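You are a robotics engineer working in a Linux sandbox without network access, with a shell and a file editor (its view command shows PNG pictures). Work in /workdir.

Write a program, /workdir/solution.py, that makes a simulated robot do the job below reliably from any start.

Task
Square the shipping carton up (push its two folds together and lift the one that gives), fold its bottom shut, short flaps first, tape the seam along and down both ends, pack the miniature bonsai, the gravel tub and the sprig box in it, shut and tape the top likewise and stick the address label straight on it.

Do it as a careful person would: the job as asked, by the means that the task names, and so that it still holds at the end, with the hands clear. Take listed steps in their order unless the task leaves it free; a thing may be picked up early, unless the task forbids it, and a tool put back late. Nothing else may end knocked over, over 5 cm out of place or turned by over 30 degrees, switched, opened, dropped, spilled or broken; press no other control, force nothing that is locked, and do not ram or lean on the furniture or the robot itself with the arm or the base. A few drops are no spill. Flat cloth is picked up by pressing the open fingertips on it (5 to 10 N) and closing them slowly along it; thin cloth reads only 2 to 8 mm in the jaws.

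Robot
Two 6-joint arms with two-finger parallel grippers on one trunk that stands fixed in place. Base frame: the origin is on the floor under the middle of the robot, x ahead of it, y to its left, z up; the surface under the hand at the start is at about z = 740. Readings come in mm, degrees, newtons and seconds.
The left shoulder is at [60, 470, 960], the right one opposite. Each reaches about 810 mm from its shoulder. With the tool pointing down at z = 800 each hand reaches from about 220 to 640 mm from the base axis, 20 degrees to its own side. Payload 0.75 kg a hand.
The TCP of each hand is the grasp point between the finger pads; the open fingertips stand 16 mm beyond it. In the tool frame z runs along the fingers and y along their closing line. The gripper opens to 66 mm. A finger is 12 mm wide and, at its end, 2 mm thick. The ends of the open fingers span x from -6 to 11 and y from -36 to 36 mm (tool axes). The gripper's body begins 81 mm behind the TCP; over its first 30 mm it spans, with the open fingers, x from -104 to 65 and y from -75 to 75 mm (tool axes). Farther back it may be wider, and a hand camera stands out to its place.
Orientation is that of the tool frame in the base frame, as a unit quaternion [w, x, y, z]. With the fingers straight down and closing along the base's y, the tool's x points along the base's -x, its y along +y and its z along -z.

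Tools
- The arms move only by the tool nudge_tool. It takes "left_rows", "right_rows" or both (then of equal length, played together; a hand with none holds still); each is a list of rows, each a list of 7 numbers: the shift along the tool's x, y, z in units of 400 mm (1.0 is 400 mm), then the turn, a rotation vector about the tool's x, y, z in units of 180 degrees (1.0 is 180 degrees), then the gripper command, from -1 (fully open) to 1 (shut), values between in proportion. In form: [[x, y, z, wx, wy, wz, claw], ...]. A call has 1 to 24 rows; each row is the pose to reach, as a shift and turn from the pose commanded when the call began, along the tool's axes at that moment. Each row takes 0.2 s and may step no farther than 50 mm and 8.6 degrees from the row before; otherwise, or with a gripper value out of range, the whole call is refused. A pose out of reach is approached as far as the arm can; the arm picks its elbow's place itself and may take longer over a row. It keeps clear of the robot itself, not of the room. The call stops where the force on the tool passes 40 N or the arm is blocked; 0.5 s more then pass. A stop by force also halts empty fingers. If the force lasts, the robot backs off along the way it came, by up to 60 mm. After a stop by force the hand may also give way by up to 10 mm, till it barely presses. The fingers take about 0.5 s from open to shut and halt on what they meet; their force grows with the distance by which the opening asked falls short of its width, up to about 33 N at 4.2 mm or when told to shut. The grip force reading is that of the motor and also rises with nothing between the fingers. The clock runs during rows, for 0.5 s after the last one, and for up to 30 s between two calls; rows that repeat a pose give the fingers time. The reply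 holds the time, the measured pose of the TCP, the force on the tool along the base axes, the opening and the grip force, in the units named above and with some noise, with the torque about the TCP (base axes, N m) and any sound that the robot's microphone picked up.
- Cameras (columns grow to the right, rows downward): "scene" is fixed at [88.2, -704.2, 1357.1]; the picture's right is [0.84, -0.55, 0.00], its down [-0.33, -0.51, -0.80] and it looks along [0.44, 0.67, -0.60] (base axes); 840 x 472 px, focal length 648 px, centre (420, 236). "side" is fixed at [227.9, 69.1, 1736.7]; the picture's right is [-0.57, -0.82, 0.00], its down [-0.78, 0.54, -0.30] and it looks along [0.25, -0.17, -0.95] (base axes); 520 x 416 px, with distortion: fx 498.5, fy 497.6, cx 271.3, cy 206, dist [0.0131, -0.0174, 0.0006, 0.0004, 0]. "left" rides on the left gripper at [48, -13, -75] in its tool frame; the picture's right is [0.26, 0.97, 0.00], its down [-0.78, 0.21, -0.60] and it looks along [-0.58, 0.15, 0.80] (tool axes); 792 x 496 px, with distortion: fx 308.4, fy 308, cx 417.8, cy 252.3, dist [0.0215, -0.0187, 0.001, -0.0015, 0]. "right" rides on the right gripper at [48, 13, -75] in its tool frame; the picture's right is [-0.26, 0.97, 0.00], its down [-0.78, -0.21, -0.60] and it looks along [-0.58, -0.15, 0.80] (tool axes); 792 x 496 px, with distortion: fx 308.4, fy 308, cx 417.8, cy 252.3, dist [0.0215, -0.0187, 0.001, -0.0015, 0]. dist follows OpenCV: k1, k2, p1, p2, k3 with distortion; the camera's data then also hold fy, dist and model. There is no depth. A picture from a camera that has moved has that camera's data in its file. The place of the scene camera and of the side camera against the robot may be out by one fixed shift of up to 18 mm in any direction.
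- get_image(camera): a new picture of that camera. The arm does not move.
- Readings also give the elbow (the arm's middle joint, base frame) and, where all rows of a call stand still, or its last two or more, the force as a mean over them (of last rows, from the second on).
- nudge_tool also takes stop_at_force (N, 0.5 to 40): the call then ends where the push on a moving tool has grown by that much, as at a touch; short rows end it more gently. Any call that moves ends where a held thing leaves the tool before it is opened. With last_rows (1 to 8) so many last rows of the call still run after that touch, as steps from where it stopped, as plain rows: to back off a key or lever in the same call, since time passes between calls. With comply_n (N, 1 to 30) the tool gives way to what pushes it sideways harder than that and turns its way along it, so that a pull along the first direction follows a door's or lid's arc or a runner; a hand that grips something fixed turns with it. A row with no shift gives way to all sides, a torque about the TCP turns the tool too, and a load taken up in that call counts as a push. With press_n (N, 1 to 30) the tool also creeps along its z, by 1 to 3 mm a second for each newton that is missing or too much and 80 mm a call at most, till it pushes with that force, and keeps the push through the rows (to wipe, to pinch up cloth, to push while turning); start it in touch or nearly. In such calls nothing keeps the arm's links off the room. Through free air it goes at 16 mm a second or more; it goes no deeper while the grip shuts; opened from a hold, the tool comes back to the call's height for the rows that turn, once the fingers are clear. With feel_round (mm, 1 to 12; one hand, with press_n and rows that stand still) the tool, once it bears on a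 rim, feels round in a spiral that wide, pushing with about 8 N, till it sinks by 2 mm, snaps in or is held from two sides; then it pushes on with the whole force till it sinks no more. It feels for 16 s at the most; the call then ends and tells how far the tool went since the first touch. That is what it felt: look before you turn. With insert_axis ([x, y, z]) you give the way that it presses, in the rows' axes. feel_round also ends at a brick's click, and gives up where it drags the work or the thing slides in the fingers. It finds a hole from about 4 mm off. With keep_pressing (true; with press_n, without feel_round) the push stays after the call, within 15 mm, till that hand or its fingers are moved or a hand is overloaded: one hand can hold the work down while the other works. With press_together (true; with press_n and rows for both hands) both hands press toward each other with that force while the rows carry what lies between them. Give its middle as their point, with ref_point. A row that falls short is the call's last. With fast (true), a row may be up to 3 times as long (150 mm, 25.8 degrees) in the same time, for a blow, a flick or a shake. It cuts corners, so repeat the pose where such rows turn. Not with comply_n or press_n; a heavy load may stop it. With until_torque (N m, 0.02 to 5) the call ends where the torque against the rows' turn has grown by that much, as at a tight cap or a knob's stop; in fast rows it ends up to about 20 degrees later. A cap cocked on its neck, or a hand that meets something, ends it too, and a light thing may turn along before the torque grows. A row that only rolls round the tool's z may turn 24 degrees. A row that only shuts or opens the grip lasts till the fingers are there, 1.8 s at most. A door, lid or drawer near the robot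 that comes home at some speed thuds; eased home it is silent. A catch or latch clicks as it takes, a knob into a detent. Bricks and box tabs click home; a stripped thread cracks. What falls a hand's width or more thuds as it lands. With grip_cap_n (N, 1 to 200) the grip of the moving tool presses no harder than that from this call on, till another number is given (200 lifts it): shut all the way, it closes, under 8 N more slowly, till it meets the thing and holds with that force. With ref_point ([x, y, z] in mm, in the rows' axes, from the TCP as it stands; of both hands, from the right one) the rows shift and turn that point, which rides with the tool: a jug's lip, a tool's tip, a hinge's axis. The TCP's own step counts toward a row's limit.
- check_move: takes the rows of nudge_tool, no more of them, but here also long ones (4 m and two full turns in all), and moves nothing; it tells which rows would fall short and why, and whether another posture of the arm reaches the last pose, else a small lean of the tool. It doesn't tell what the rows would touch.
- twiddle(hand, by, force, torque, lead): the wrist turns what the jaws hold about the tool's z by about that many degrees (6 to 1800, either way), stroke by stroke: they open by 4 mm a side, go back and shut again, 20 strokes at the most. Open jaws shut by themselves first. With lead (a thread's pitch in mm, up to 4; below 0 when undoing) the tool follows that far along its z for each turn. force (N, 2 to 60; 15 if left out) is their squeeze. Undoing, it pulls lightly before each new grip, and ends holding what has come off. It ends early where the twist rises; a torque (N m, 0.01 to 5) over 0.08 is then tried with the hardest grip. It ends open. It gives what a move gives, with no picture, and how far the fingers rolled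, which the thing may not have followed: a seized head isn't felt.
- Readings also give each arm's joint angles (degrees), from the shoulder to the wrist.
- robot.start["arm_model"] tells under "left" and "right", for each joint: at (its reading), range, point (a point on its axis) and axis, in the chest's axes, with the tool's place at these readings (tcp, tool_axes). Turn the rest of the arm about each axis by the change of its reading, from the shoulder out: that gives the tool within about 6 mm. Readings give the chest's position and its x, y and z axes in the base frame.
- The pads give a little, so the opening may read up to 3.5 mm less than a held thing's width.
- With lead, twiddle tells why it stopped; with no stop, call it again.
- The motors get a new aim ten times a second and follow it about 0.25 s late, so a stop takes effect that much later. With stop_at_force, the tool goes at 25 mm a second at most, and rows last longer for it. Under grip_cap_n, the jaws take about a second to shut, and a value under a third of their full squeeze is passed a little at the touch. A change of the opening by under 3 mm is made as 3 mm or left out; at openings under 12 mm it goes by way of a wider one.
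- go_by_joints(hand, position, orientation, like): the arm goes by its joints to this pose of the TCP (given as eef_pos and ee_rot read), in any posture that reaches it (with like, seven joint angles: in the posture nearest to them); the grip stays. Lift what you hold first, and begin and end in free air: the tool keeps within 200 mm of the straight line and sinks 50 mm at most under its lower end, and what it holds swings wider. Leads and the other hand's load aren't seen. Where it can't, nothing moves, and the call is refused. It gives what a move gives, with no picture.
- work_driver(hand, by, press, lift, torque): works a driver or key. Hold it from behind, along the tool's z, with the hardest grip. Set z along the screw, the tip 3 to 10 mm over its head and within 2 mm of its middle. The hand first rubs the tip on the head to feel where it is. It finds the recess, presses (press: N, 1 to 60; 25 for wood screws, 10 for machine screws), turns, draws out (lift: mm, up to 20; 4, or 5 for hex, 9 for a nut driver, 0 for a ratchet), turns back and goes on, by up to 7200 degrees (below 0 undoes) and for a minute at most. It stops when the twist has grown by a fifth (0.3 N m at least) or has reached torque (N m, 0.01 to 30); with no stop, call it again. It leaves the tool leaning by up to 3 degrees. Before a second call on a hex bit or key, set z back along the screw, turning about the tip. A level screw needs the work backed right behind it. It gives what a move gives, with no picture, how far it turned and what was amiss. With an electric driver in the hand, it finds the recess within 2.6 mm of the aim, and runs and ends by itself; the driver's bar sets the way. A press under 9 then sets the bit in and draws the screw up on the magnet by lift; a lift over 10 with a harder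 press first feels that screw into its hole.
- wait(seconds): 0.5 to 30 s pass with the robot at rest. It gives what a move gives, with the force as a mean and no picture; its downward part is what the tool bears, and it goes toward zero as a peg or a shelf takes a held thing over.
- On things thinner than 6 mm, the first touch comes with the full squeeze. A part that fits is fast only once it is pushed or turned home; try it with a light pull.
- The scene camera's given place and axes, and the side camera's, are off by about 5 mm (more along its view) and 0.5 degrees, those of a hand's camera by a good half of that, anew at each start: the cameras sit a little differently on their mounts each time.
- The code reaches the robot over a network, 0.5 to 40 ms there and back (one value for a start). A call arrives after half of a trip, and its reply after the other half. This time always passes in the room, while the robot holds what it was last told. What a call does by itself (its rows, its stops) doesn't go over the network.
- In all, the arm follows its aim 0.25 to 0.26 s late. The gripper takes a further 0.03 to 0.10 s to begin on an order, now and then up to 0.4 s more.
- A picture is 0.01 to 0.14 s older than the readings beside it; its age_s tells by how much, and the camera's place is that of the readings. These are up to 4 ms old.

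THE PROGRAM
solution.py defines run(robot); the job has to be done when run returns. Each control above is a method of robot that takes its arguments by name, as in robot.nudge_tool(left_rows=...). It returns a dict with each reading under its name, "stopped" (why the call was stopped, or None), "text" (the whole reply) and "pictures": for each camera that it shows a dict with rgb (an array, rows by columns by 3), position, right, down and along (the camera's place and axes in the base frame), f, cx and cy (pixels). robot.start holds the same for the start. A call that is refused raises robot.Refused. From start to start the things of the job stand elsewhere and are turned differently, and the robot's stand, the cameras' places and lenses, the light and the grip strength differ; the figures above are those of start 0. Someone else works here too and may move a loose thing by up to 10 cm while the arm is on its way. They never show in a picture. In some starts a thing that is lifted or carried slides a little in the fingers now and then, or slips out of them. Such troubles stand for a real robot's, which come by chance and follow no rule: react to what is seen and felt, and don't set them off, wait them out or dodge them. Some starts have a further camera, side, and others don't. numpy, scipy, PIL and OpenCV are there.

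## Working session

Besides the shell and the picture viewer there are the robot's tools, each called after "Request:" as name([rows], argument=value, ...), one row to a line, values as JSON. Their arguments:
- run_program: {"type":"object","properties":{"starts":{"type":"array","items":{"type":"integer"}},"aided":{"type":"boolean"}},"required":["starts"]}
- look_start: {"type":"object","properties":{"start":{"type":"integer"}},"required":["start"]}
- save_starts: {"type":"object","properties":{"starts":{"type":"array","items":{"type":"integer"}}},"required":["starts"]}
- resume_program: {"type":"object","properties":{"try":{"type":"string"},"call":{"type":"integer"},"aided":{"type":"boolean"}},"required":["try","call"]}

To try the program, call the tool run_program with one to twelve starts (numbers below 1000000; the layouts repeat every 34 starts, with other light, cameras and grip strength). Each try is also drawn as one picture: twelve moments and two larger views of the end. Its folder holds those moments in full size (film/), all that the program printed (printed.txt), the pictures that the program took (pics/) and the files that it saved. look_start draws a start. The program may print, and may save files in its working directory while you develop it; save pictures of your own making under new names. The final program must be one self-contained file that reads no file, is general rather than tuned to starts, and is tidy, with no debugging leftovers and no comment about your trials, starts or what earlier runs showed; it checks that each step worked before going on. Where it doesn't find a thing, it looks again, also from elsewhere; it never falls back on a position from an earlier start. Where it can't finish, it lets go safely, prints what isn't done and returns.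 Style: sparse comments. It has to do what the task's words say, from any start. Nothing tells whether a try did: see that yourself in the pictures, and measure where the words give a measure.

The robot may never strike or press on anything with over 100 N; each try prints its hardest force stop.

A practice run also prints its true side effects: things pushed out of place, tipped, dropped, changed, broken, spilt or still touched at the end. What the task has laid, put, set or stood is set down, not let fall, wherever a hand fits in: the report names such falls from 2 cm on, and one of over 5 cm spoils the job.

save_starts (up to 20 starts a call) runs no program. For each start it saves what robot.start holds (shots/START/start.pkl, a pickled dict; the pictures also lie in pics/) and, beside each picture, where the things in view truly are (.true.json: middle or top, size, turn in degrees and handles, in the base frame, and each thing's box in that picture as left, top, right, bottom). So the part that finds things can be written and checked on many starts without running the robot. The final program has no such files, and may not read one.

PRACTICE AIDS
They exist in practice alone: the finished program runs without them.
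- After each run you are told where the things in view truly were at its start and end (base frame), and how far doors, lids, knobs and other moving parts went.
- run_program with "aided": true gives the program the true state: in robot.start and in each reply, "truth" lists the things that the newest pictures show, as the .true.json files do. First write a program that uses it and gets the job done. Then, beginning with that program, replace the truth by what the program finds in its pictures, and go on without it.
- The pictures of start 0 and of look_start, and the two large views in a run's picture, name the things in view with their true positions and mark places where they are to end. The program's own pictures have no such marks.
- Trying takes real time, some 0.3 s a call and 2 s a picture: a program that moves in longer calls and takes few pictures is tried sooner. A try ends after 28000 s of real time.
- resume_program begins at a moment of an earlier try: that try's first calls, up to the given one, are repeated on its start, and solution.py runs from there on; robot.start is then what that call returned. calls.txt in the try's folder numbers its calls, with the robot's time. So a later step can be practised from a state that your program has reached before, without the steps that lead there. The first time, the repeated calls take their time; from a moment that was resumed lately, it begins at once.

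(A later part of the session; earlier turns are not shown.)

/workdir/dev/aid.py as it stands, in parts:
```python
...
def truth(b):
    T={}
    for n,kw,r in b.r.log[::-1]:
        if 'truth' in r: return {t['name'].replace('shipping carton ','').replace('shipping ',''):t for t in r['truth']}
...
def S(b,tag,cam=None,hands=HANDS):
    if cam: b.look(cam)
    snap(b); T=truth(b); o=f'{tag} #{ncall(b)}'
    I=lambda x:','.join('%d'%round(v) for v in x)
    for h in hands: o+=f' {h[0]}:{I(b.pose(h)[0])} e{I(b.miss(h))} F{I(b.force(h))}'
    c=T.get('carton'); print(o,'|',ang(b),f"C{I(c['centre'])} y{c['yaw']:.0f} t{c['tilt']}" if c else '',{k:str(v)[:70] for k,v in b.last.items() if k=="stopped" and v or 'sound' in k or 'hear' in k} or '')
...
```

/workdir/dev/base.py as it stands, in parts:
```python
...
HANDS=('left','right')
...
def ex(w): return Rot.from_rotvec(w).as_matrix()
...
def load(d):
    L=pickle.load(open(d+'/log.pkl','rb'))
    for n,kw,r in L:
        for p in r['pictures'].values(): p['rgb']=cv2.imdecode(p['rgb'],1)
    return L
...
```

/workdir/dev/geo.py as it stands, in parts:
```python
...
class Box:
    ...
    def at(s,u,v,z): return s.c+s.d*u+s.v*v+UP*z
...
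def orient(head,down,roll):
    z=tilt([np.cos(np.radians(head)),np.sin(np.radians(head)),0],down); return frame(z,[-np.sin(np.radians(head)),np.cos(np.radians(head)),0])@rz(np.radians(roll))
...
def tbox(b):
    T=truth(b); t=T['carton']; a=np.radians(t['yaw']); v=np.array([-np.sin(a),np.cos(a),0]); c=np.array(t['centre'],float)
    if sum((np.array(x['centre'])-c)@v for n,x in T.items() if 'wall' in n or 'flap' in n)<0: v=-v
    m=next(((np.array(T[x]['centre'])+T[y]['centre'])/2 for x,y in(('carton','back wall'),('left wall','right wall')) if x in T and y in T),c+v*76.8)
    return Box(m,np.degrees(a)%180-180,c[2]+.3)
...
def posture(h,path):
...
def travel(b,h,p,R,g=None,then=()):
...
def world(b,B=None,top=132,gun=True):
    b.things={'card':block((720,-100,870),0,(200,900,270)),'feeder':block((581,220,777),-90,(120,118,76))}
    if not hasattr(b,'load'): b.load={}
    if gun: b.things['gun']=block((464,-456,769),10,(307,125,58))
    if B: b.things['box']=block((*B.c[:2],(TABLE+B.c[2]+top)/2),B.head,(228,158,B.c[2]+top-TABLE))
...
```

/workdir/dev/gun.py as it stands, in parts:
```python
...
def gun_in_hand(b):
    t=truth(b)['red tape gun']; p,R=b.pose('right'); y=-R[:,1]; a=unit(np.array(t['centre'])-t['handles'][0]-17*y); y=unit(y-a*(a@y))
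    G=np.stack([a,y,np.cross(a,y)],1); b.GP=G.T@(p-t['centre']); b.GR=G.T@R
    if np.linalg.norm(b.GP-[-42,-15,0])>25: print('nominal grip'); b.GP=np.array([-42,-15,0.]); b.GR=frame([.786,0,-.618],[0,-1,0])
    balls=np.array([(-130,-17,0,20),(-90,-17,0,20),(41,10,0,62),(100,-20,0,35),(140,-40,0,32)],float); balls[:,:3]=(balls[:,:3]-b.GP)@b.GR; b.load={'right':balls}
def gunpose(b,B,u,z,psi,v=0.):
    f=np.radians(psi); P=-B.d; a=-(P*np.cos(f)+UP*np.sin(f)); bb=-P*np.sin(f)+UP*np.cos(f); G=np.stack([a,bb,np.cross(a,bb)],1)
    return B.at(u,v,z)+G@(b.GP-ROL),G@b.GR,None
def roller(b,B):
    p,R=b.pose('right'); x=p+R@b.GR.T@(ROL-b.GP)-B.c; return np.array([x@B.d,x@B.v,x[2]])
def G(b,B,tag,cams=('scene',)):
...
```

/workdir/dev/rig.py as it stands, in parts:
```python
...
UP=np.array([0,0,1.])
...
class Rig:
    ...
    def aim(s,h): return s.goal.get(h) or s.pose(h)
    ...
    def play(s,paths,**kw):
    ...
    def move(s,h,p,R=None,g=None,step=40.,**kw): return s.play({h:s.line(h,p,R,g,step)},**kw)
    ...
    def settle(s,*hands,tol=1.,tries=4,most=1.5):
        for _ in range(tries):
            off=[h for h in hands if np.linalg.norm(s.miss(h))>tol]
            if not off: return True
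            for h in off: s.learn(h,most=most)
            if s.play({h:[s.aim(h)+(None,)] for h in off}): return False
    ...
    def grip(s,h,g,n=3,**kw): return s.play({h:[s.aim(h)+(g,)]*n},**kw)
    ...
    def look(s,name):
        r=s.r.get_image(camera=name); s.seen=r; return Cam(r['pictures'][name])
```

View /workdir/tmp/m.png

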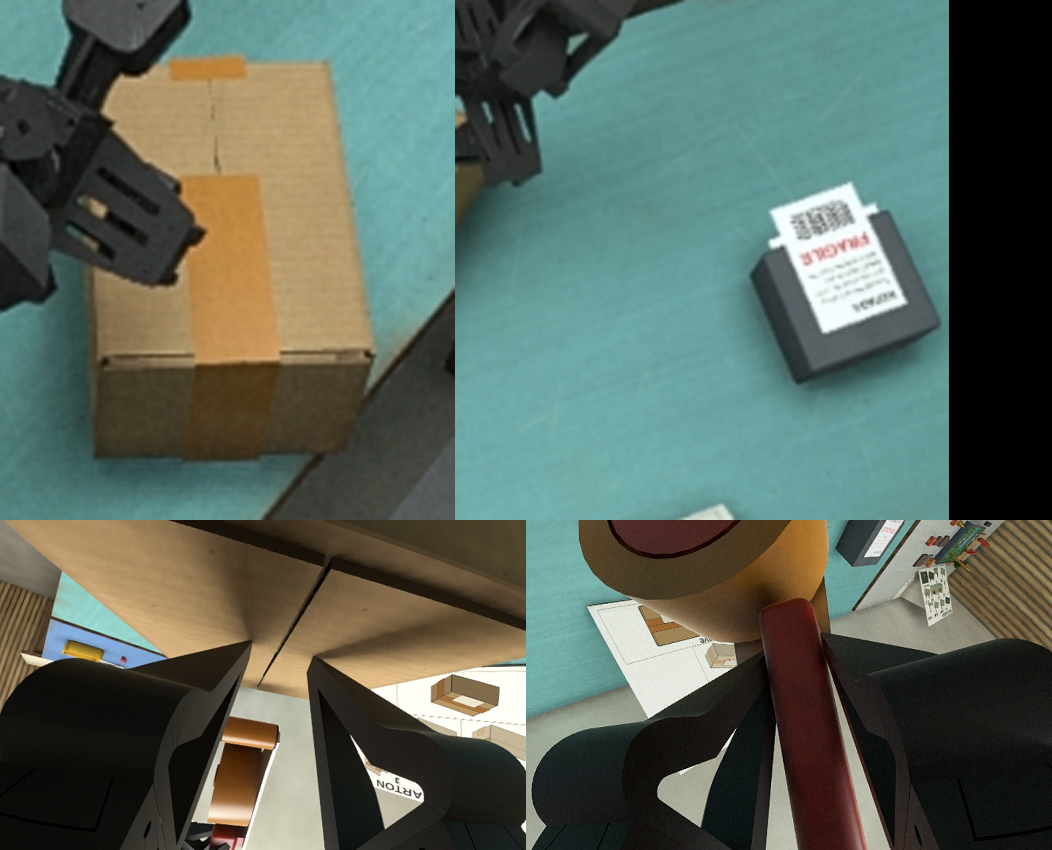

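```bash
cd /workdir
cat > dev/tape.py <<'E'
TOP=57.2
def stroke(b,B,keys,step=7.):
    h='right'; keys=np.array([b.key]+keys,float); b.key=keys[-1]; out=[]
    L=np.r_[0,np.cumsum(np.maximum(np.linalg.norm(np.diff(keys[:,:2],axis=0),axis=1)/step,abs(np.diff(keys[:,2]))/4)+1e-6)]; t=np.linspace(0,L[-1],int(L[-1])+2)[1:]
    for u,z,psi,fu,fz in np.stack([np.interp(t,L,x) for x in keys.T],1):
        p,R,_=gunpose(b,B,u,z,psi,b.vc); F=B.d*fu+UP*fz; b.push[h]=F+UP*3; b.twist[h]=np.cross(B.at(u,0,z)-p,F)/1000
        if b.play({h:[(p,ex(b.twist[h]*.085)@R,None)]}): return
        b.vc=np.clip(b.vc-.3*roller(b,B)[1],-8,8)
        if b.last.get('heard'): out.append('%s@%s'%(b.last['heard'],','.join('%d'%x for x in (u,z))))
    print('   ',*out,'vc %.1f'%b.vc)
def tape(b,B):
    h='right'; world(b,B,60,gun=False); travel(b,h,*gunpose(b,B,170,TOP+40,120)); b.push[h]=UP*3
    b.move(h,*gunpose(b,B,60,TOP+45,115)); b.settle(h,most=3); G(b,B,'show',['left','scene']); gun_in_hand(b); print(b.GP,b.GR[0]*100)
    b.move(h,*gunpose(b,B,150,TOP+35,130)); b.move(h,*gunpose(b,B,142,12,141)); b.settle(h,most=3); b.key=(142,12,141,0,0); b.vc=0; G(b,B,'near')
    stroke(b,B,[(125.5,12,141,0,0)]); stroke(b,B,[(125.5,12,141,-4,0)]); stroke(b,B,[(125.5,12,141,-8,0)]); G(b,B,'touch')
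    stroke(b,B,[(125.5,50,130,-8,0)],5); G(b,B,'wall')
    stroke(b,B,[(128,TOP+4,128,0,0),(129,TOP+22,126,0,0)]); G(b,B,'up')
    stroke(b,B,[(103,TOP+22,124,0,0),(103,TOP+12,124,0,-2)]); stroke(b,B,[(103,TOP+12,124,0,-8)]); G(b,B,'corner')
    stroke(b,B,[(-20,TOP+12,88,0,-8)],5); G(b,B,'half')
    p,R=b.aim('left'); b.push['left']=np.zeros(3); b.move('left',p+UP*14,step=8)
    RL=orient(B.head-42,48,0); at=lambda z:B.at(-52,57,TOP+z)-RL[:,2]*16-RL[:,0]*6
    b.move('left',at(16),RL,30,step=20); b.move('left',at(3)); b.settle('left'); b.push['left']=-UP*10; b.move('left',at(0)); G(b,B,'steady')
    stroke(b,B,[(-104,TOP+12,54,0,-8)],5); G(b,B,'top')
    stroke(b,B,[(-108,TOP+15,37,0,-2),(-130,TOP+15,34,0,0),(-128,TOP-6,33,1,0)]); G(b,B,'round'); b.push['left']=-UP*10-B.d*3
    stroke(b,B,[(-125.5,TOP-8,32,8,0),(-125.5,10,32,8,0)],5); G(b,B,'end wall')
    stroke(b,B,[(-125.5,10,56,7,0)]); G(b,B,'cut'); b.push['left']=-UP*10
    stroke(b,B,[(-150,20,55,0,0),(-150,TOP+60,60,0,0)],30); b.move(h,*gunpose(b,B,150,TOP+120,110)); b.push['left']=np.zeros(3); b.move('left',at(70)); G(b,B,'away')
def put_gun(b,B):
    h='right'; p,R=b.home; world(b,B,60,gun=False); travel(b,h,p+UP*130,R); b.push[h]=UP*3; b.move(h,p+UP*30,step=20); b.settle(h); b.push[h]=np.zeros(3); b.move(h,p-UP*2,step=8); b.grip(h,40); b.load={}
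    b.move(h,p+UP*90); S(b,'gun back','scene',[h])
E
cat > dev/x_t.py <<'E'
def main(b):
    b.look('scene'); B=tbox(b); gun_in_hand(b); tape(b,B); put_gun(b,B)
    world(b,B,60); travel(b,'left',(400,250,1000),orient(-20,80,0),66); S(b,'end','scene'); b.look('side')
E
./mk dev/gun.py+dev/cap.py+dev/tape.py+dev/x_t.py 073 677
```

```text
dry ok, calls 149
```

Request:
resume_program(try="073_start7", call=677, aided=true)

```text
start 7: the program ran to its end; ended at 938 s after 145 calls; force stops 0; side effects: none; picture: runs/074_start7/film.png
truly, at the start (base frame, mm): shipping carton middle [450.0, -55.0, 742.0], turned -90.0 degrees; miniature bonsai middle [456.0, 315.0, 783.0], turned -162.0 degrees; shipping carton inside top [400.0, -55.0, 818.0], turned -90.0 degrees; gravel tub middle [312.0, 283.0, 771.0], turned 174.0 degrees; sprig box middle [315.0, 152.0, 757.0], turned -12.0 degrees; address label middle [555.0, 220.0, 815.0], turned -90.0 degrees; shipping carton front bottom flap middle [356.0, -55.0, 742.0], turned to 0.0 degrees (shut 90.0, open 0.0); shipping carton left bottom flap middle [360.0, -20.0, 748.0], turned to 0.0 degrees (shut 90.0, open 0.0); shipping carton back bottom flap middle [356.0, -205.0, 751.0], turned to 0.0 degrees (shut 90.0, open 0.0); shipping carton left wall middle [450.0, -20.0, 748.0], turned to 2.0 degrees (shut 90.0, open 0.0); shipping carton back wall middle [450.0, -205.0, 751.0], turned to 178.0 degrees (shut 90.0, open 0.0); label feeder middle [581.0, 220.0, 777.0], turned -90.0 degrees; shipping carton left top flap middle [540.0, -20.0, 748.0], turned to 0.0 degrees (shut 90.0, open 0.0); shipping carton front top flap middle [544.0, -55.0, 742.0], turned to 0.0 degrees (shut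 90.0, open 0.0); shipping carton back top flap middle [544.0, -205.0, 751.0], turned to 0.0 degrees (shut 90.0, open 0.0); red tape gun middle [464.0, -456.0, 769.0], turned 10.0 degrees
truly, at the end (base frame, mm): shipping carton middle [425.0, -113.0, 797.0], turned -49.0 degrees; address label middle [555.0, 220.0, 815.0], turned -90.0 degrees; red tape gun middle [474.0, -465.0, 769.0], turned 8.0 degrees; shipping carton right wall middle [440.0, -248.0, 797.0], turned to 89.8 degrees (shut 90.0, open 0.0); shipping carton right top flap middle [415.0, -219.0, 849.0], turned to 90.0 degrees (shut 90.0, open 0.0); label feeder middle [581.0, 220.0, 777.0], turned -90.0 degrees; shipping carton back wall middle [309.0, -214.0, 797.0], turned to 90.2 degrees (shut 90.0, open 0.0); shipping carton back top flap middle [338.0, -189.0, 853.0], turned to 90.3 degrees (shut 90.0, open 0.0); shipping carton front top flap middle [396.0, -138.0, 853.0], turned to 90.3 degrees (shut 90.0, open 0.0); shipping carton left top flap middle [319.0, -108.0, 849.0], turned to 90.0 degrees (shut 90.0, open 0.0); shipping carton left wall middle [293.0, -79.0, 797.0], turned to 89.8 degrees (shut 90.0, open 0.0)
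truly, parts that move: shipping carton front bottom flap turns from 90 (shut) to 0 (open) degrees: 0 at the start, 0 to 0 on the way, 0 at the end; shipping carton left bottom flap turns from 90 (shut) to 0 (open) degrees: 0 at the start, 0 to 89.7 on the way, 89.7 at the end; shipping carton back bottom flap turns from 90 (shut) to 0 (open) degrees: 0 at the start, 0 to 90 on the way, 90 at the end; shipping carton left wall turns from 90 (shut) to 0 (open) degrees: 2 at the start, 2 to 89.8 on the way, 89.8 at the end; shipping carton back wall turns from 90 (shut) to 0 (open) degrees: 178 at the start, 90.2 to 178 on the way, 90.2 at the end; shipping carton left top flap turns from 90 (shut) to 0 (open) degrees: 0 at the start, 0 to 90 on the way, 90 at the end; shipping carton front top flap turns from 90 (shut) to 0 (open) degrees: 0 at the start, 0 to 90.3 on the way, 90.3 at the end; shipping carton back top flap turns from 90 (shut) to 0 (open) degrees: 0 at the start, 0 to 90.3 on the way, 90.3 at the end
```

```bash
cd /workdir && ./last
```

```text
/workdir/runs/074_start7
show #683 rol 60,-1,103 (63,-2,99) F 3,4,-4 L -2,3,9 1,1,3 C427,-118,797 y-50 t90 90 90 90  
[-44.4 -17.   -5. ] [70.7 -0.5 70.7]
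near #688 rol 142,0,12 (140,0,10) F 4,3,-6 L -2,3,9 1,1,3 C427,-118,797 y-50 t90 90 90 90  
    vc 0.3
    rip@125,12 vc 0.3
    vc -0.3
touch #694 rol 118,2,24 (125,-1,6) F 6,-3,-2 L -3,4,10 1,1,3 C427,-118,797 y-50 t90 90 90 90  
    rip@125,31 rip@125,45 vc 2.0
wall #703 rol 112,0,61 (125,-2,40) F 10,0,-7 L -2,4,10 1,1,3 C427,-118,797 y-50 t90 90 90 90  
    vc -0.5
up #709 rol 128,1,76 (132,-1,68) F 0,0,-7 L -2,3,9 1,1,3 C427,-118,797 y-50 t90 90 90 90  
    rip@103,69 vc -1.6
    vc -2.1
corner #717 rol 116,2,55 (101,0,66) F 5,3,4 L -1,3,9 1,1,3 C427,-118,797 y-50 t90 90 90 90  
    rip@93,69 rip@73,69 rip@58,69 rip@43,69 rip@29,69 rip@14,69 rip@0,69 vc 3.6
half #743 rol -15,2,63 (-33,1,66) F 2,-3,8 L 0,3,9 1,0,3 C427,-118,797 y-50 t90 90 90 90  
steady #752 rol -17,3,63 (-35,1,66) F 2,-1,7 L 1,2,22 1,-1,3 C427,-118,797 y-50 t90 90 90 90  
    rip@-24,69 rip@-49,69 rip@-74,69 rip@-94,69 vc 1.6
top #770 rol -110,-1,59 (-96,-3,67) F 3,-2,5 L 1,2,23 1,-1,3 C427,-118,797 y-50 t90 90 90 90  
    vc 6.9
round #782 rol -127,0,46 (-125,2,48) F 0,0,-2 L 0,1,22 1,-1,3 C427,-118,797 y-50 t90 90 90 90  
    rip@-125,47 rip@-125,24 vc 8.0
end wall #792 rol -110,-2,18 (-123,-2,1) F -9,1,-1 L 0,0,21 1,-1,3 C427,-118,797 y-50 t90 90 90 90  
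    snap, rip@-125,10 snap@-125,10 vc 8.0
cut #800 rol -105,-3,14 (-130,-8,0) F -12,3,-4 L 1,0,22 1,-1,3 C427,-118,797 y-50 t90 90 90 90  
    vc 7.3
away #808 rol 149,-1,174 (143,2,174) F -3,-3,-6 L 0,0,-3 -5,1,-10 C425,-113,797 y-49 t90 90 90 90  
gun back #819 r:431,-483,862 e1,0,1 F0,0,-2 | kb90.0 kt90.3 ft90.3 lb89.7 lt90.0 lw89.8 rt90.0 rw89.8 C425,-113,797 y-49 t90 
end #821 l:400,250,999 e0,0,-1 F4,-3,1 r:431,-484,862 e1,0,1 F0,-1,-2 | kb90.0 kt90.3 ft90.3 lb89.7 lt90.0 lw89.8 rt90.0 rw89.8 C425,-113,797 y-49 t90 
```

```bash
cd /workdir
python3 - <<'E'
import cv2,numpy as np,glob
d='runs/074_start7/pics/'
f=sorted(glob.glob(d+'*scene.png'))[-1]; im=cv2.imread(f)
R=lambda i,h:cv2.resize(i,(int(i.shape[1]*h/i.shape[0]),h),interpolation=cv2.INTER_CUBIC)
cv2.imwrite('tmp/m.png',np.hstack([R(im[0:210,175:405],560),R(im[120:290,400:540],560)]))
E
```

```text
(no output)
```

View /workdir/tmp/m.png

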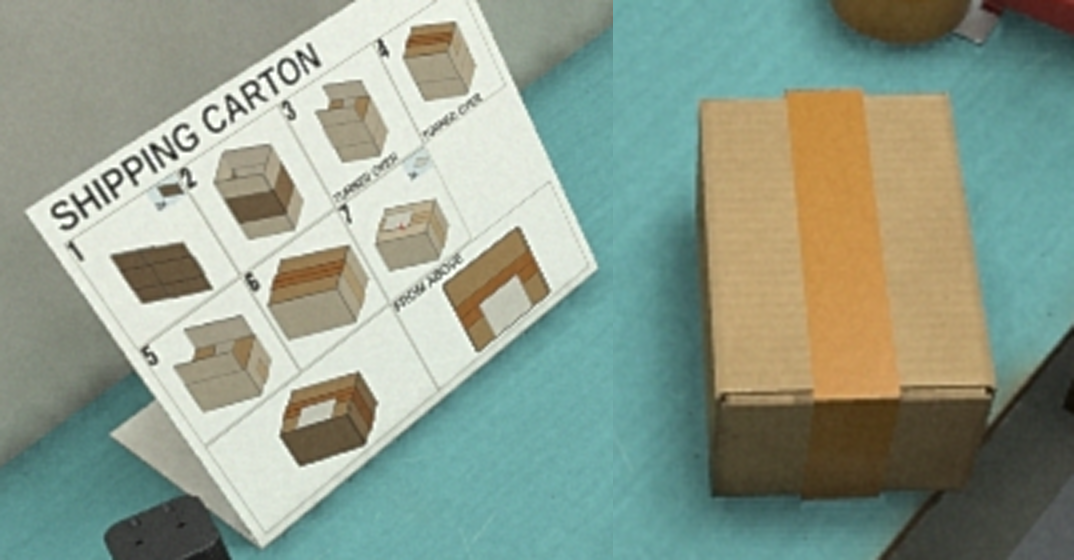

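```bash
cd /workdir && cat dev/base.py | sed -n 1,103p; python3 - <<'E'
import json,glob
for s in (7,0,1,2):
    for f in glob.glob(f'/workdir/shots/{s}/pics/*scene.true.json')+glob.glob(f'/workdir/shots/{s}/*scene.true.json'):
        T=json.load(open(f)); T=T if isinstance(T,list) else T.get('things',T)
        print([t for t in T if 'label' in t['name']])
E
```

```text
import numpy as np, cv2, pickle
from scipy.spatial.transform import Rotation as Rot
SIDE={'left':-1,'right':1}
HANDS=('left','right')
TOOL=np.array([[0,0,1.],[0,1,0],[-1,0,0]])
QLO=np.array([-175,-104,2,-175,-105,-175.]); QHI=np.array([175,70,178,175,126,175.])
def rx(a): c,s=np.cos(a),np.sin(a); return np.array([[1,0,0],[0,c,-s],[0,s,c]])
def ry(a): c,s=np.cos(a),np.sin(a); return np.array([[c,0,s],[0,1,0],[-s,0,c]])
def rz(a): c,s=np.cos(a),np.sin(a); return np.array([[c,-s,0],[s,c,0],[0,0,1]])
def q2R(q): return Rot.from_quat([q[1],q[2],q[3],q[0]]).as_matrix()
def R2q(R): q=Rot.from_matrix(R).as_quat(); return [float(q[3]),float(q[0]),float(q[1]),float(q[2])]
def rv(R): return Rot.from_matrix(R).as_rotvec()
def ex(w): return Rot.from_rotvec(w).as_matrix()
def unit(v): v=np.array(v,float); return v/np.linalg.norm(v)
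def frame(z,y):
    z=unit(z); y=np.array(y,float); y=unit(y-z*(y@z))
    return np.stack([np.cross(y,z),y,z],1)
def chain(h,q):
    s=SIDE[h]; q=np.radians(q)
    S=np.array([60,-470.*s,960]); R1=rz(s*q[0]); R2=R1@ry(q[1]); E=S+R2@[60,0,300]
    R3=R2@ry(q[2]-np.pi/2); W=E+R3@[300,0,0]; R4=R3@rx(s*q[3]); R5=R4@ry(q[4]); R6=R5@rx(s*q[5])
    T=W+R6@[199.6,0,0]
    return T,R6@TOOL,np.array([S,S,E,W,W,W]),np.array([s*R1[:,2],R2[:,1],R3[:,1],s*R4[:,0],R5[:,1],s*R6[:,0]])
def fk(h,q): return chain(h,q)[:2]
def ik(h,p,R,near=None):
    s=SIDE[h]; R6=R@TOOL.T; W=p-R6[:,0]*199.6-[60,-470.*s,960]
    a=np.arctan2(W[1],W[0]); r=np.hypot(W[0],W[1]); d=np.hypot(r,W[2]); U=np.hypot(60,300)
    if d>U+300-1 or d<60: return None
    up=np.arctan2(r,W[2])-np.arccos((U*U+d*d-9e4)/(2*U*d)); q2=up-np.arctan2(60,300)
    pitch=np.arctan2(-(W[2]-U*np.cos(up)),r-U*np.sin(up))
    M=(rz(a)@ry(pitch)).T@R6; best=None
    for sg in(1,-1):
        q5=sg*np.arccos(np.clip(M[0,0],-1,1)); q4=np.arctan2(sg*M[1,0],-sg*M[2,0]); q6=np.arctan2(sg*M[0,1],sg*M[0,2])
        q=np.degrees([s*a,q2,pitch-q2+np.pi/2,s*q4,q5,s*q6])
        if near is None: return q
        q[[3,5]]+=360*np.round((np.asarray(near)[[3,5]]-q[[3,5]])/360)
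        if best is None or np.abs(q-near).sum()<np.abs(best-near).sum(): best=q
    return best
def margin(q): return -99 if q is None else min((q-QLO).min(),(QHI-q).min())
def q6(r,h): q=r[h+'_joint angles']; return np.array(q[:2]+q[3:],float)
def jac(h,q):
    T,R,P,A=chain(h,q); return np.vstack([np.cross(A,T-P).T/1000,A.T])
class Log:
    def __init__(s,robot): s.r=robot; s.start=robot.start; s.Refused=robot.Refused; s.log=[('start',{},robot.start)]
    def __getattr__(s,n):
        def f(**kw):
            r=getattr(s.r,n)(**kw); s.log.append((n,kw,r)); return r
        return f
    def note(s,**kw): s.log.append(('note',kw,{}))
    def save(s):
        out=[]
        for n,kw,r in s.log:
            r=dict(r); r['pictures']={c:dict(p,rgb=cv2.imencode('.jpg',p['rgb'],[1,96])[1]) for c,p in r.get('pictures',{}).items()}; out.append((n,kw,r))
        pickle.dump(out,open('log.pkl','wb'))
def load(d):
    L=pickle.load(open(d+'/log.pkl','rb'))
    for n,kw,r in L:
        for p in r['pictures'].values(): p['rgb']=cv2.imdecode(p['rgb'],1)
    return L
class Cam:
    def __init__(s,pic):
        s.rgb=pic['rgb']; s.p=np.array(pic['position'],float)
        U,_,V=np.linalg.svd(np.array([pic['right'],pic['down'],pic['along']],float).T); s.R=U@V
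        s.f=np.array([pic['f'],pic.get('fy',pic['f'])]); s.c=np.array([pic['cx'],pic['cy']])-0.5
        s.k=np.array(pic.get('dist',[0]*5),float); s.h,s.w=s.rgb.shape[:2]
    def warp(s,x,y):
        r2=np.minimum(x*x+y*y,3.2); k=s.k; a=1+r2*(k[0]+r2*(k[1]+r2*k[4]))
        return x*a+2*k[2]*x*y+k[3]*(r2+2*x*x),y*a+k[2]*(r2+2*y*y)+2*k[3]*x*y
    def px(s,P):
        X=(np.asarray(P,float)-s.p)@s.R; z=np.maximum(X[...,2],1.)
        x,y=s.warp(np.clip(X[...,0]/z,-4,4),np.clip(X[...,1]/z,-4,4))
        return np.stack([x,y],-1)*s.f+s.c
    def ray(s,uv):
        d=(np.asarray(uv,float)-s.c)/s.f; x,y=d[...,0].copy(),d[...,1].copy()
        for _ in range(12):
            a,b=s.warp(x,y); x+=d[...,0]-a; y+=d[...,1]-b
        return np.stack([x,y,np.ones_like(x)],-1)@s.R.T
    def at(s,uv,z):
        d=s.ray(uv); return s.p+d*((z-s.p[2])/d[...,2])[...,None]
def truecam(pic,rd,h,dq,mount=(0,0,0,0,0,0)):
    c=Cam(pic); q=q6(rd,h); a,A=fk(h,q); b,B=fk(h,q+dq); m=np.array(mount,float)
    b=b+B@m[:3]; B=B@ex(np.radians(m[3:]))
    c.p=b+B@A.T@(c.p-a); c.R=B@A.T@c.R; return c
def rect(cam,o,u,v,ur,vr,s=2.):
    U,V=np.meshgrid(np.arange(ur[0],ur[1],1/s),np.arange(vr[1],vr[0],-1/s))
    uv=cam.px(np.array(o)+U[...,None]*u+V[...,None]*v).astype(np.float32)
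    return cv2.remap(cam.rgb,uv[...,0],uv[...,1],cv2.INTER_CUBIC)
def grid(im,ur,vr,s,d=20):
    im=np.ascontiguousarray(im[...,::-1]); o=im.copy()
    for x in range(int(np.ceil(ur[0]/d))*d,int(ur[1]),d):
        cv2.line(o,(int((x-ur[0])*s),0),(int((x-ur[0])*s),9999),(255,255,255)); 
    for y in range(int(np.ceil(vr[0]/d))*d,int(vr[1]),d):
        cv2.line(o,(0,int((vr[1]-y)*s)),(9999,int((vr[1]-y)*s)),(255,255,255))
    im=cv2.addWeighted(im,.7,o,.3,0)
    for x in range(int(np.ceil(ur[0]/d))*d,int(ur[1]),d): cv2.putText(im,str(x),(int((x-ur[0])*s)+1,10),0,.35,(0,255,255))
    for y in range(int(np.ceil(vr[0]/d))*d,int(vr[1]),d): cv2.putText(im,str(y),(0,int((vr[1]-y)*s)-2),0,.35,(0,255,255))
    return im
def hull(h,p,R,gap=66.):
    g=gap/2; P=[(x*a,y*b,z) for a in(-1,1) for b in(-1,1) for x,y,z in((6,g+2,16),(25,g+25,-48),(32,75,-75),(32,75,-95),(30,30,-130),(30,35,-200))]
    P+=[(x,y,z) for x in(-110,-70) for y in(-25,25) for z in(-97,-130)]+[(65,13*SIDE[h]+y,z) for y in(-22,22) for z in(-70,-100)]
    return np.array(P,float)@R.T+p
def trunk_gap(h,p,R,gap=66.):
    P=hull(h,p,R,gap); return np.maximum(P[:,0]-174,P[:,2]-846).min()
[{'name': 'address label', 'centre': [555.0, 220.0, 815.0], 'size': [76.0, 114.0, 0.0], 'yaw': -90.0, 'tilt': 0, 'foot_top_z': [814.0, 816.0], 'box': [221, 264, 295, 316]}, {'name': 'label feeder', 'centre': [581.0, 220.0, 777.0], 'size': [120.0, 118.0, 75.0], 'yaw': -90.0, 'tilt': 0, 'foot_top_z': [740.0, 815.0], 'box': [220, 244, 298, 330]}]
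[{'name': 'address label', 'centre': [607.0, 207.0, 815.0], 'size': [76.0, 114.0, 0.0], 'yaw': -89.0, 'tilt': 0, 'foot_top_z': [814.0, 816.0], 'box': [347, 104, 424, 137]}, {'name': 'label feeder', 'centre': [633.0, 208.0, 777.0], 'size': [120.0, 118.0, 75.0], 'yaw': -89.0, 'tilt': 0, 'foot_top_z': [740.0, 815.0], 'box': [356, 98, 442, 173]}]
[{'name': 'address label', 'centre': [505.0, 170.0, 815.0], 'size': [76.0, 114.0, 0.0], 'yaw': -90.0, 'tilt': 0, 'foot_top_z': [814.0, 816.0], 'box': [312, 112, 383, 150]}]
[{'name': 'address label', 'centre': [555.0, 170.0, 815.0], 'size': [76.0, 114.0, 0.0], 'yaw': -90.0, 'tilt': 0, 'foot_top_z': [814.0, 816.0], 'box': [399, 133, 467, 162]}, {'name': 'label feeder', 'centre': [581.0, 170.0, 777.0], 'size': [120.0, 118.0, 75.0], 'yaw': -90.0, 'tilt': 0, 'foot_top_z': [740.0, 815.0], 'box': [409, 127, 485, 198]}]
```

```bash
cd /workdir && cat > dev/x_lab.py <<'E'
def LB(b,tag,cams=('scene',)):
    for c in cams: b.look(c)
    S(b,tag,None,['left']); t=truth(b).get('address label'); print('    ',t and {k:t[k] for k in('centre','yaw','tilt','foot_top_z','size')},b.last['left_opening'])
def main(b):
    h='left'; b.look('scene'); B=tbox(b); world(b,B,60); e=np.array([498,220,815.]); d=np.array([1,0,0.])
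    for ro in(90,-90):
        R=orient(0,20,ro); RB=orient(B.head,20,ro); print(ro,posture(h,[(e-d*50,R),(e,R),(e+UP*100-d*50,R),(B.at(-57,25,60),RB)]))
    R=orient(0,20,RO); grab=e+d*17-R[:,2]*16
    travel(b,h,grab-d*60,R,36,[(grab,R)]); b.settle(h); LB(b,'before',['left','scene'])
    b.move(h,grab-d*25,step=12); b.settle(h); b.move(h,grab,step=8); b.settle(h); LB(b,'at',['left','scene']); b.grip(h,0,4); LB(b,'grip',['left','scene'])
    for x,z in((10,8),(25,25),(45,45),(70,70),(100,110)):
        b.move(h,grab-d*x+UP*z,step=5); LB(b,f'peel{x}',['left','scene'])
RO=-90
E
./mk dev/x_lab.py 074 821; cat tmp/out.txt | head -3
```

```text
dry ok, calls 39
90 (np.float64(19.778846367414104), array([  51.3,   36. ,  125.4, -121.4,   59.2,   73.2]))
-90 (np.float64(19.778846367414104), array([  51.3,   36. ,  125.4, -121.4,   59.2, -106.8]))
before #830 l:434,222,811 e-6,2,-10 F4,-3,1 | kb90.0 kt90.3 ft90.3 lb89.7 lt90.0 lw89.8 rt90.0 rw89.8 C425,-113,797 y-49 t90 {'heard': 'snap'}
```

Request:
resume_program(try="074_start7", call=821, aided=true)

```text
start 7: the program ran to its end; ended at 959 s after 27 calls; force stops 0; side effects: post label is still touched; picture: runs/075_start7/film.png
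truly, at the start (base frame, mm): shipping carton middle [450.0, -55.0, 742.0], turned -90.0 degrees; miniature bonsai middle [456.0, 315.0, 783.0], turned -162.0 degrees; shipping carton inside top [400.0, -55.0, 818.0], turned -90.0 degrees; gravel tub middle [312.0, 283.0, 771.0], turned 174.0 degrees; sprig box middle [315.0, 152.0, 757.0], turned -12.0 degrees; address label middle [555.0, 220.0, 815.0], turned -90.0 degrees; shipping carton front bottom flap middle [356.0, -55.0, 742.0], turned to 0.0 degrees (shut 90.0, open 0.0); shipping carton left bottom flap middle [360.0, -20.0, 748.0], turned to 0.0 degrees (shut 90.0, open 0.0); shipping carton back bottom flap middle [356.0, -205.0, 751.0], turned to 0.0 degrees (shut 90.0, open 0.0); shipping carton left wall middle [450.0, -20.0, 748.0], turned to 2.0 degrees (shut 90.0, open 0.0); shipping carton back wall middle [450.0, -205.0, 751.0], turned to 178.0 degrees (shut 90.0, open 0.0); label feeder middle [581.0, 220.0, 777.0], turned -90.0 degrees; shipping carton left top flap middle [540.0, -20.0, 748.0], turned to 0.0 degrees (shut 90.0, open 0.0); shipping carton front top flap middle [544.0, -55.0, 742.0], turned to 0.0 degrees (shut 90.0, open 0.0); shipping carton back top flap middle [544.0, -205.0, 751.0], turned to 0.0 degrees (shut 90.0, open 0.0); red tape gun middle [464.0, -456.0, 769.0], turned 10.0 degrees
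truly, at the end (base frame, mm): shipping carton middle [425.0, -113.0, 797.0], turned -49.0 degrees; address label middle [447.0, 220.0, 901.0], turned -90.0 degrees; red tape gun middle [474.0, -465.0, 769.0], turned 8.0 degrees; label feeder middle [581.0, 220.0, 777.0], turned -90.0 degrees; shipping carton right wall middle [440.0, -248.0, 797.0], turned to 89.8 degrees (shut 90.0, open 0.0); shipping carton right top flap middle [415.0, -219.0, 849.0], turned to 90.0 degrees (shut 90.0, open 0.0); shipping carton back wall middle [309.0, -214.0, 797.0], turned to 90.2 degrees (shut 90.0, open 0.0); shipping carton back top flap middle [338.0, -189.0, 853.0], turned to 90.3 degrees (shut 90.0, open 0.0); shipping carton left wall middle [293.0, -79.0, 797.0], turned to 89.8 degrees (shut 90.0, open 0.0); shipping carton left top flap middle [319.0, -108.0, 849.0], turned to 90.0 degrees (shut 90.0, open 0.0); shipping carton front top flap middle [396.0, -138.0, 853.0], turned to 90.3 degrees (shut 90.0, open 0.0)
truly, parts that move: shipping carton front bottom flap turns from 90 (shut) to 0 (open) degrees: 0 at the start, 0 to 0 on the way, 0 at the end; shipping carton left bottom flap turns from 90 (shut) to 0 (open) degrees: 0 at the start, 0 to 0 on the way, 0 at the end; shipping carton back bottom flap turns from 90 (shut) to 0 (open) degrees: 0 at the start, 0 to 0 on the way, 0 at the end; shipping carton left wall turns from 90 (shut) to 0 (open) degrees: 2 at the start, 2 to 89.8 on the way, 89.8 at the end; shipping carton back wall turns from 90 (shut) to 0 (open) degrees: 178 at the start, 90.2 to 178 on the way, 90.2 at the end; shipping carton left top flap turns from 90 (shut) to 0 (open) degrees: 0 at the start, 0 to 90 on the way, 90 at the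 end; shipping carton front top flap turns from 90 (shut) to 0 (open) degrees: 0 at the start, 0 to 90.3 on the way, 90.3 at the end; shipping carton back top flap turns from 90 (shut) to 0 (open) degrees: 0 at the start, 0 to 90.3 on the way, 90.3 at the end
```

```bash
cd /workdir && ./last | cut -c1-170 | sed 's/|.*C425/ C425/'; ./mo left 4 396
```

```text
/workdir/runs/075_start7
90 (np.float64(19.778846367414104), array([  51.3,   36. ,  125.4, -121.4,   59.2,   73.2]))
-90 (np.float64(19.778846367414104), array([  51.3,   36. ,  125.4, -121.4,   59.2, -106.8]))
before #826 l:440,220,820 e1,0,-1 F1,0,2  C425,-113,797 y-49 t90 
     {'centre': [555.0, 220.0, 815.0], 'yaw': -90.0, 'tilt': 0, 'foot_top_z': [814.0, 816.0], 'size': [76.0, 114.0, 0.0]} 36.0
at #830 l:500,220,820 e0,0,-1 F-3,2,2  C425,-113,797 y-49 t90 
     {'centre': [555.0, 220.0, 815.0], 'yaw': -90.0, 'tilt': 0, 'foot_top_z': [814.0, 816.0], 'size': [76.0, 114.0, 0.0]} 36.0
grip #833 l:501,220,826 e1,0,5 F-7,3,6  C425,-113,797 y-49 t90 
     {'centre': [556.0, 220.0, 821.0], 'yaw': -90.0, 'tilt': 0, 'foot_top_z': [815.0, 827.0], 'size': [76.0, 114.0, 0.0]} 0.2
peel10 #836 l:492,221,828 e2,1,0 F7,-2,-3  C425,-113,797 y-49 t90 
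     {'centre': [546.0, 222.0, 822.0], 'yaw': -90.0, 'tilt': 2, 'foot_top_z': [815.0, 829.0], 'size': [76.0, 114.0, 0.0]} 0.2
peel25 #839 l:476,221,844 e1,1,-2 F4,-3,-4  C425,-113,797 y-49 t90 
     {'centre': [529.0, 222.0, 830.0], 'yaw': -90.0, 'tilt': 16, 'foot_top_z': [815.0, 845.0], 'size': [76.0, 114.0, 0.0]} 0.2
peel45 #842 l:456,221,863 e1,1,-2 F1,-3,-3  C425,-113,797 y-49 t90 
     {'centre': [506.0, 222.0, 840.0], 'yaw': -90.0, 'tilt': 28, 'foot_top_z': [815.0, 865.0], 'size': [76.0, 114.0, 0.0]} 0.2
peel70 #845 l:430,221,889 e0,1,-1 F2,-2,-3  C425,-113,797 y-49 t90 
     {'centre': [477.0, 221.0, 862.0], 'yaw': -90.0, 'tilt': 35, 'foot_top_z': [832.0, 891.0], 'size': [76.0, 114.0, 0.0]} 0.2
peel100 #848 l:399,220,929 e-1,0,-2 F3,-2,-3  C425,-113,797 y-49 t90 
     {'centre': [447.0, 220.0, 901.0], 'yaw': -90.0, 'tilt': 35, 'foot_top_z': [872.0, 930.0], 'size': [76.0, 114.0, 0.0]} 0.2
/workdir/runs/075_start7 8 (496, 1584, 3)
```

View /workdir/tmp/m.png

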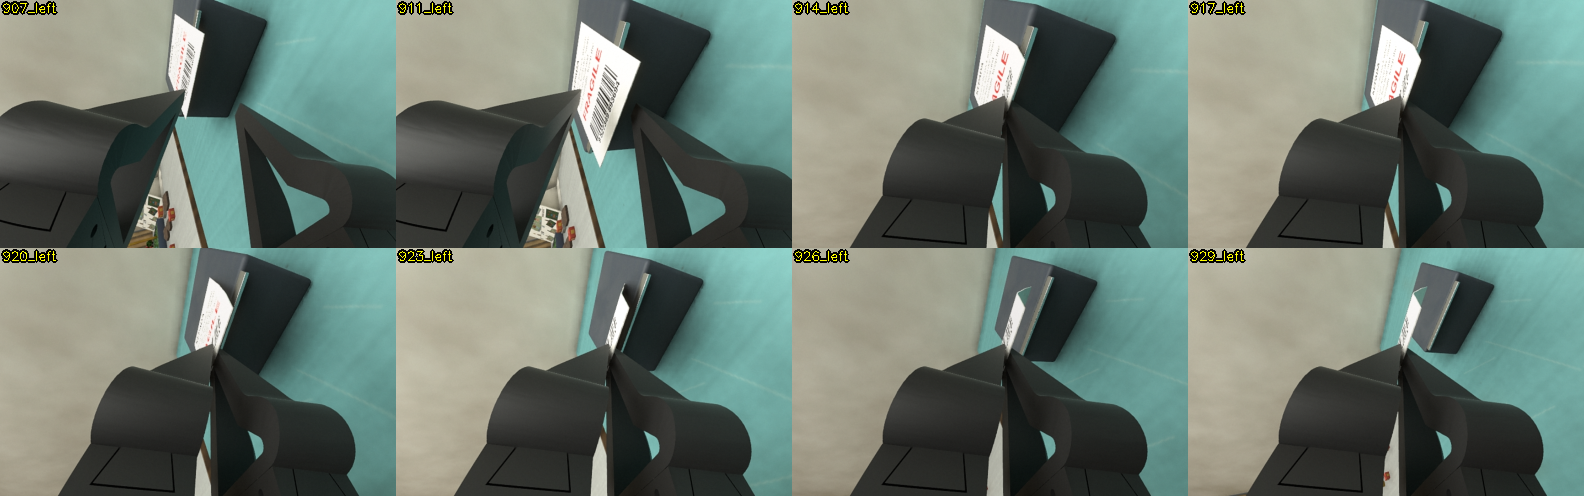

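```bash
cd /workdir
cat > dev/x_lab.py <<'E'
def LB(b,tag,cams=('scene',),hands=HANDS):
    for c in cams: b.look(c)
    S(b,tag,None,hands); t=truth(b).get('address label'); B=b.B
    if t: x=t['centre']-B.c; print('    uvz',np.array([x@B.d,x@B.v,x[2]-57.2]),'yaw',t['yaw'],t['tilt'],np.array(t['foot_top_z'])-B.c[2]-57.2,b.last['left_opening'])
def main(b):
    h='left'; b.look('scene'); B=b.B=tbox(b); print(B.c,B.head); world(b,B,60); b.load={'left':np.array([(0,0,50,45),(0,20,90,45)],float)}; V=-22
    R=orient(B.head,20,-90); lay=lambda z,back=0:(B.at(57-np.sqrt(97**2-min(z,52)**2)-back,V,57.2+z)-R[:,2]*16,R)
    travel(b,h,*lay(110),None,[lay(4)]); b.load={}; b.move(h,*lay(65)); b.settle(h); LB(b,'over',['left','scene'],[h])
    for z in(50,35,20,6): b.move(h,*lay(z),step=4); b.settle(h,tries=1); LB(b,f'z{z}',['left','scene'],[h])
    r='right'; RR=max((orient(B.head+180,72,ro) for ro in(0,180)),key=lambda R:posture(r,[(B.at(u,V,75),R) for u in(60,-60)])[0]); print(posture(r,[(B.at(u,V,75),RR) for u in(60,-60)]))
    rub=lambda u,z=0:(B.at(u,V,57.2+2+z)-RR[:,2]*16,RR)
    travel(b,r,*rub(48,50),30,[rub(-55)]); b.move(r,*rub(48,8)); b.settle(r); b.push[r]=-UP*5; b.move(r,*rub(48)); LB(b,'press',['right','scene'])
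    b.move(r,*rub(-10),step=6); LB(b,'rub',['right','scene'])
    b.move(h,*lay(9),12); b.grip(h,12); LB(b,'open',['left','scene'])
    for k in(12,25,60): b.move(h,*lay(9,k),step=5); LB(b,f'back{k}',['left','scene'])
    b.move(h,*lay(80,110)); b.move(r,*rub(-54),step=6); LB(b,'rub2',['right','scene'])
    b.push[r]=np.zeros(3); b.move(r,*rub(-54,80)); LB(b,'up',['right','scene'])
E
./mk dev/x_lab.py 075 848; grep -v "|\|uvz" tmp/out.txt | head
```

```text
dry ok, calls 57
[ 367.  -163.5  797.3] -49.0
(np.float64(48.34158265671407), array([  28.4,   21.2,  100.1,   19.6,   64.1, -112. ]))
```

Request:
resume_program(try="075_start7", call=848, aided=true)

```text
start 7: the program crashed; ended at 964 s after 7 calls; force stops 0; side effects: post label is still touched; picture: runs/076_start7/film.png
truly, at the start (base frame, mm): shipping carton middle [450.0, -55.0, 742.0], turned -90.0 degrees; miniature bonsai middle [456.0, 315.0, 783.0], turned -162.0 degrees; shipping carton inside top [400.0, -55.0, 818.0], turned -90.0 degrees; gravel tub middle [312.0, 283.0, 771.0], turned 174.0 degrees; sprig box middle [315.0, 152.0, 757.0], turned -12.0 degrees; address label middle [555.0, 220.0, 815.0], turned -90.0 degrees; shipping carton front bottom flap middle [356.0, -55.0, 742.0], turned to 0.0 degrees (shut 90.0, open 0.0); shipping carton left bottom flap middle [360.0, -20.0, 748.0], turned to 0.0 degrees (shut 90.0, open 0.0); shipping carton back bottom flap middle [356.0, -205.0, 751.0], turned to 0.0 degrees (shut 90.0, open 0.0); shipping carton left wall middle [450.0, -20.0, 748.0], turned to 2.0 degrees (shut 90.0, open 0.0); shipping carton back wall middle [450.0, -205.0, 751.0], turned to 178.0 degrees (shut 90.0, open 0.0); label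 feeder middle [581.0, 220.0, 777.0], turned -90.0 degrees; shipping carton left top flap middle [540.0, -20.0, 748.0], turned to 0.0 degrees (shut 90.0, open 0.0); shipping carton front top flap middle [544.0, -55.0, 742.0], turned to 0.0 degrees (shut 90.0, open 0.0); shipping carton back top flap middle [544.0, -205.0, 751.0], turned to 0.0 degrees (shut 90.0, open 0.0); red tape gun middle [464.0, -456.0, 769.0], turned 10.0 degrees
truly, at the end (base frame, mm): shipping carton middle [425.0, -113.0, 797.0], turned -49.0 degrees; address label middle [357.0, -183.0, 895.0], turned -139.0 degrees; shipping carton back top flap middle [338.0, -189.0, 853.0], turned to 90.3 degrees (shut 90.0, open 0.0); shipping carton left top flap middle [319.0, -108.0, 849.0], turned to 90.0 degrees (shut 90.0, open 0.0); shipping carton front top flap middle [396.0, -138.0, 853.0], turned to 90.3 degrees (shut 90.0, open 0.0); red tape gun middle [474.0, -465.0, 769.0], turned 8.0 degrees; shipping carton right top flap middle [415.0, -219.0, 849.0], turned to 90.0 degrees (shut 90.0, open 0.0); shipping carton back wall middle [309.0, -214.0, 797.0], turned to 90.2 degrees (shut 90.0, open 0.0); shipping carton left wall middle [293.0, -79.0, 797.0], turned to 89.8 degrees (shut 90.0, open 0.0); shipping carton right wall middle [440.0, -248.0, 797.0], turned to 89.8 degrees (shut 90.0, open 0.0)
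truly, parts that move: shipping carton front bottom flap turns from 90 (shut) to 0 (open) degrees: 0 at the start, 0 to 0 on the way, 0 at the end; shipping carton left bottom flap turns from 90 (shut) to 0 (open) degrees: 0 at the start, 0 to 0 on the way, 0 at the end; shipping carton back bottom flap turns from 90 (shut) to 0 (open) degrees: 0 at the start, 0 to 0 on the way, 0 at the end; shipping carton left wall turns from 90 (shut) to 0 (open) degrees: 2 at the start, 2 to 89.8 on the way, 89.8 at the end; shipping carton back wall turns from 90 (shut) to 0 (open) degrees: 178 at the start, 90.2 to 178 on the way, 90.2 at the end; shipping carton left top flap turns from 90 (shut) to 0 (open) degrees: 0 at the start, 0 to 90 on the way, 90 at the end; shipping carton front top flap turns from 90 (shut) to 0 (open) degrees: 0 at the start, 0 to 90.3 on the way, 90.3 at the end; shipping carton back top flap turns from 90 (shut) to 0 (open) degrees: 0 at the start, 0 to 90.3 on the way, 90.3 at the end
Traceback (most recent call last):
  File "solution.py", line 226, in run
    finally: robot.save(); snap(b); pickle.dump((OFFSET,SNAP),open('state.pkl','wb')); sys.stdout.close(); sys.stdout=old
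                           ~~~~^^^
  File "solution.py", line 218, in snap
    def snap(b): SNAP[ncall(b)]=pickle.dumps({k:v for k,v in b.__dict__.items() if k not in('r','last','seen')})
                                ~~~~~~~~~~~~^^^^^^^^^^^^^^^^^^^^^^^^^^^^^^^^^^^^^^^^^^^^^^^^^^^^^^^^^^^^^^^^^^^^
_pickle.PicklingError: Can't pickle <class '<run_path>.Box'>: import of module '<run_path>' failed
```

```bash
cd /workdir && ./last | cut -c1-190 | sed 's/|.* C4/ C4/'; ./mo scene 5 300 400,120,560,290 1:
```

```text
/workdir/runs/076_start7
[ 367.  -163.5  797.3] -49.0
Traceback (most recent call last):
  File "solution.py", line 406, in LB
    S(b,tag,None,hands); t=truth(b).get('address label'); B=b.B
    ~^^^^^^^^^^^^^^^^^^
  File "solution.py", line 245, in S
    snap(b); T=truth(b); o=f'{tag} #{ncall(b)}'
    ~~~~^^^
  File "solution.py", line 218, in snap
    def snap(b): SNAP[ncall(b)]=pickle.dumps({k:v for k,v in b.__dict__.items() if k not in('r','last','seen')})
                                ~~~~~~~~~~~~^^^^^^^^^^^^^^^^^^^^^^^^^^^^^^^^^^^^^^^^^^^^^^^^^^^^^^^^^^^^^^^^^^^^
_pickle.PicklingError: Can't pickle <class '<run_path>.Box'>: import of module '<run_path>' failed
/workdir/runs/076_start7 2 (318, 600, 3)
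```

View /workdir/tmp/m.png

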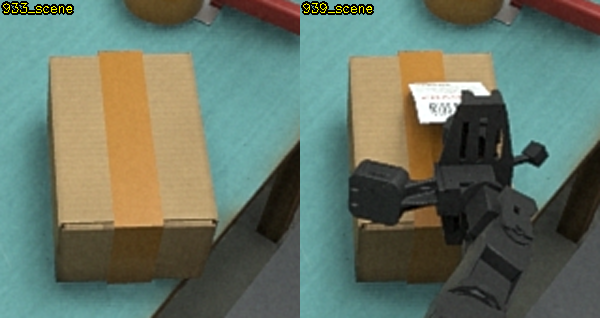

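```bash
cd /workdir && sed -i "s/if k not in('r','last','seen')})/if k not in('r','last','seen','B')})/" dev/aid.py && ./mk dev/x_lab.py 075 848
```

```text
dry ok, calls 57
```

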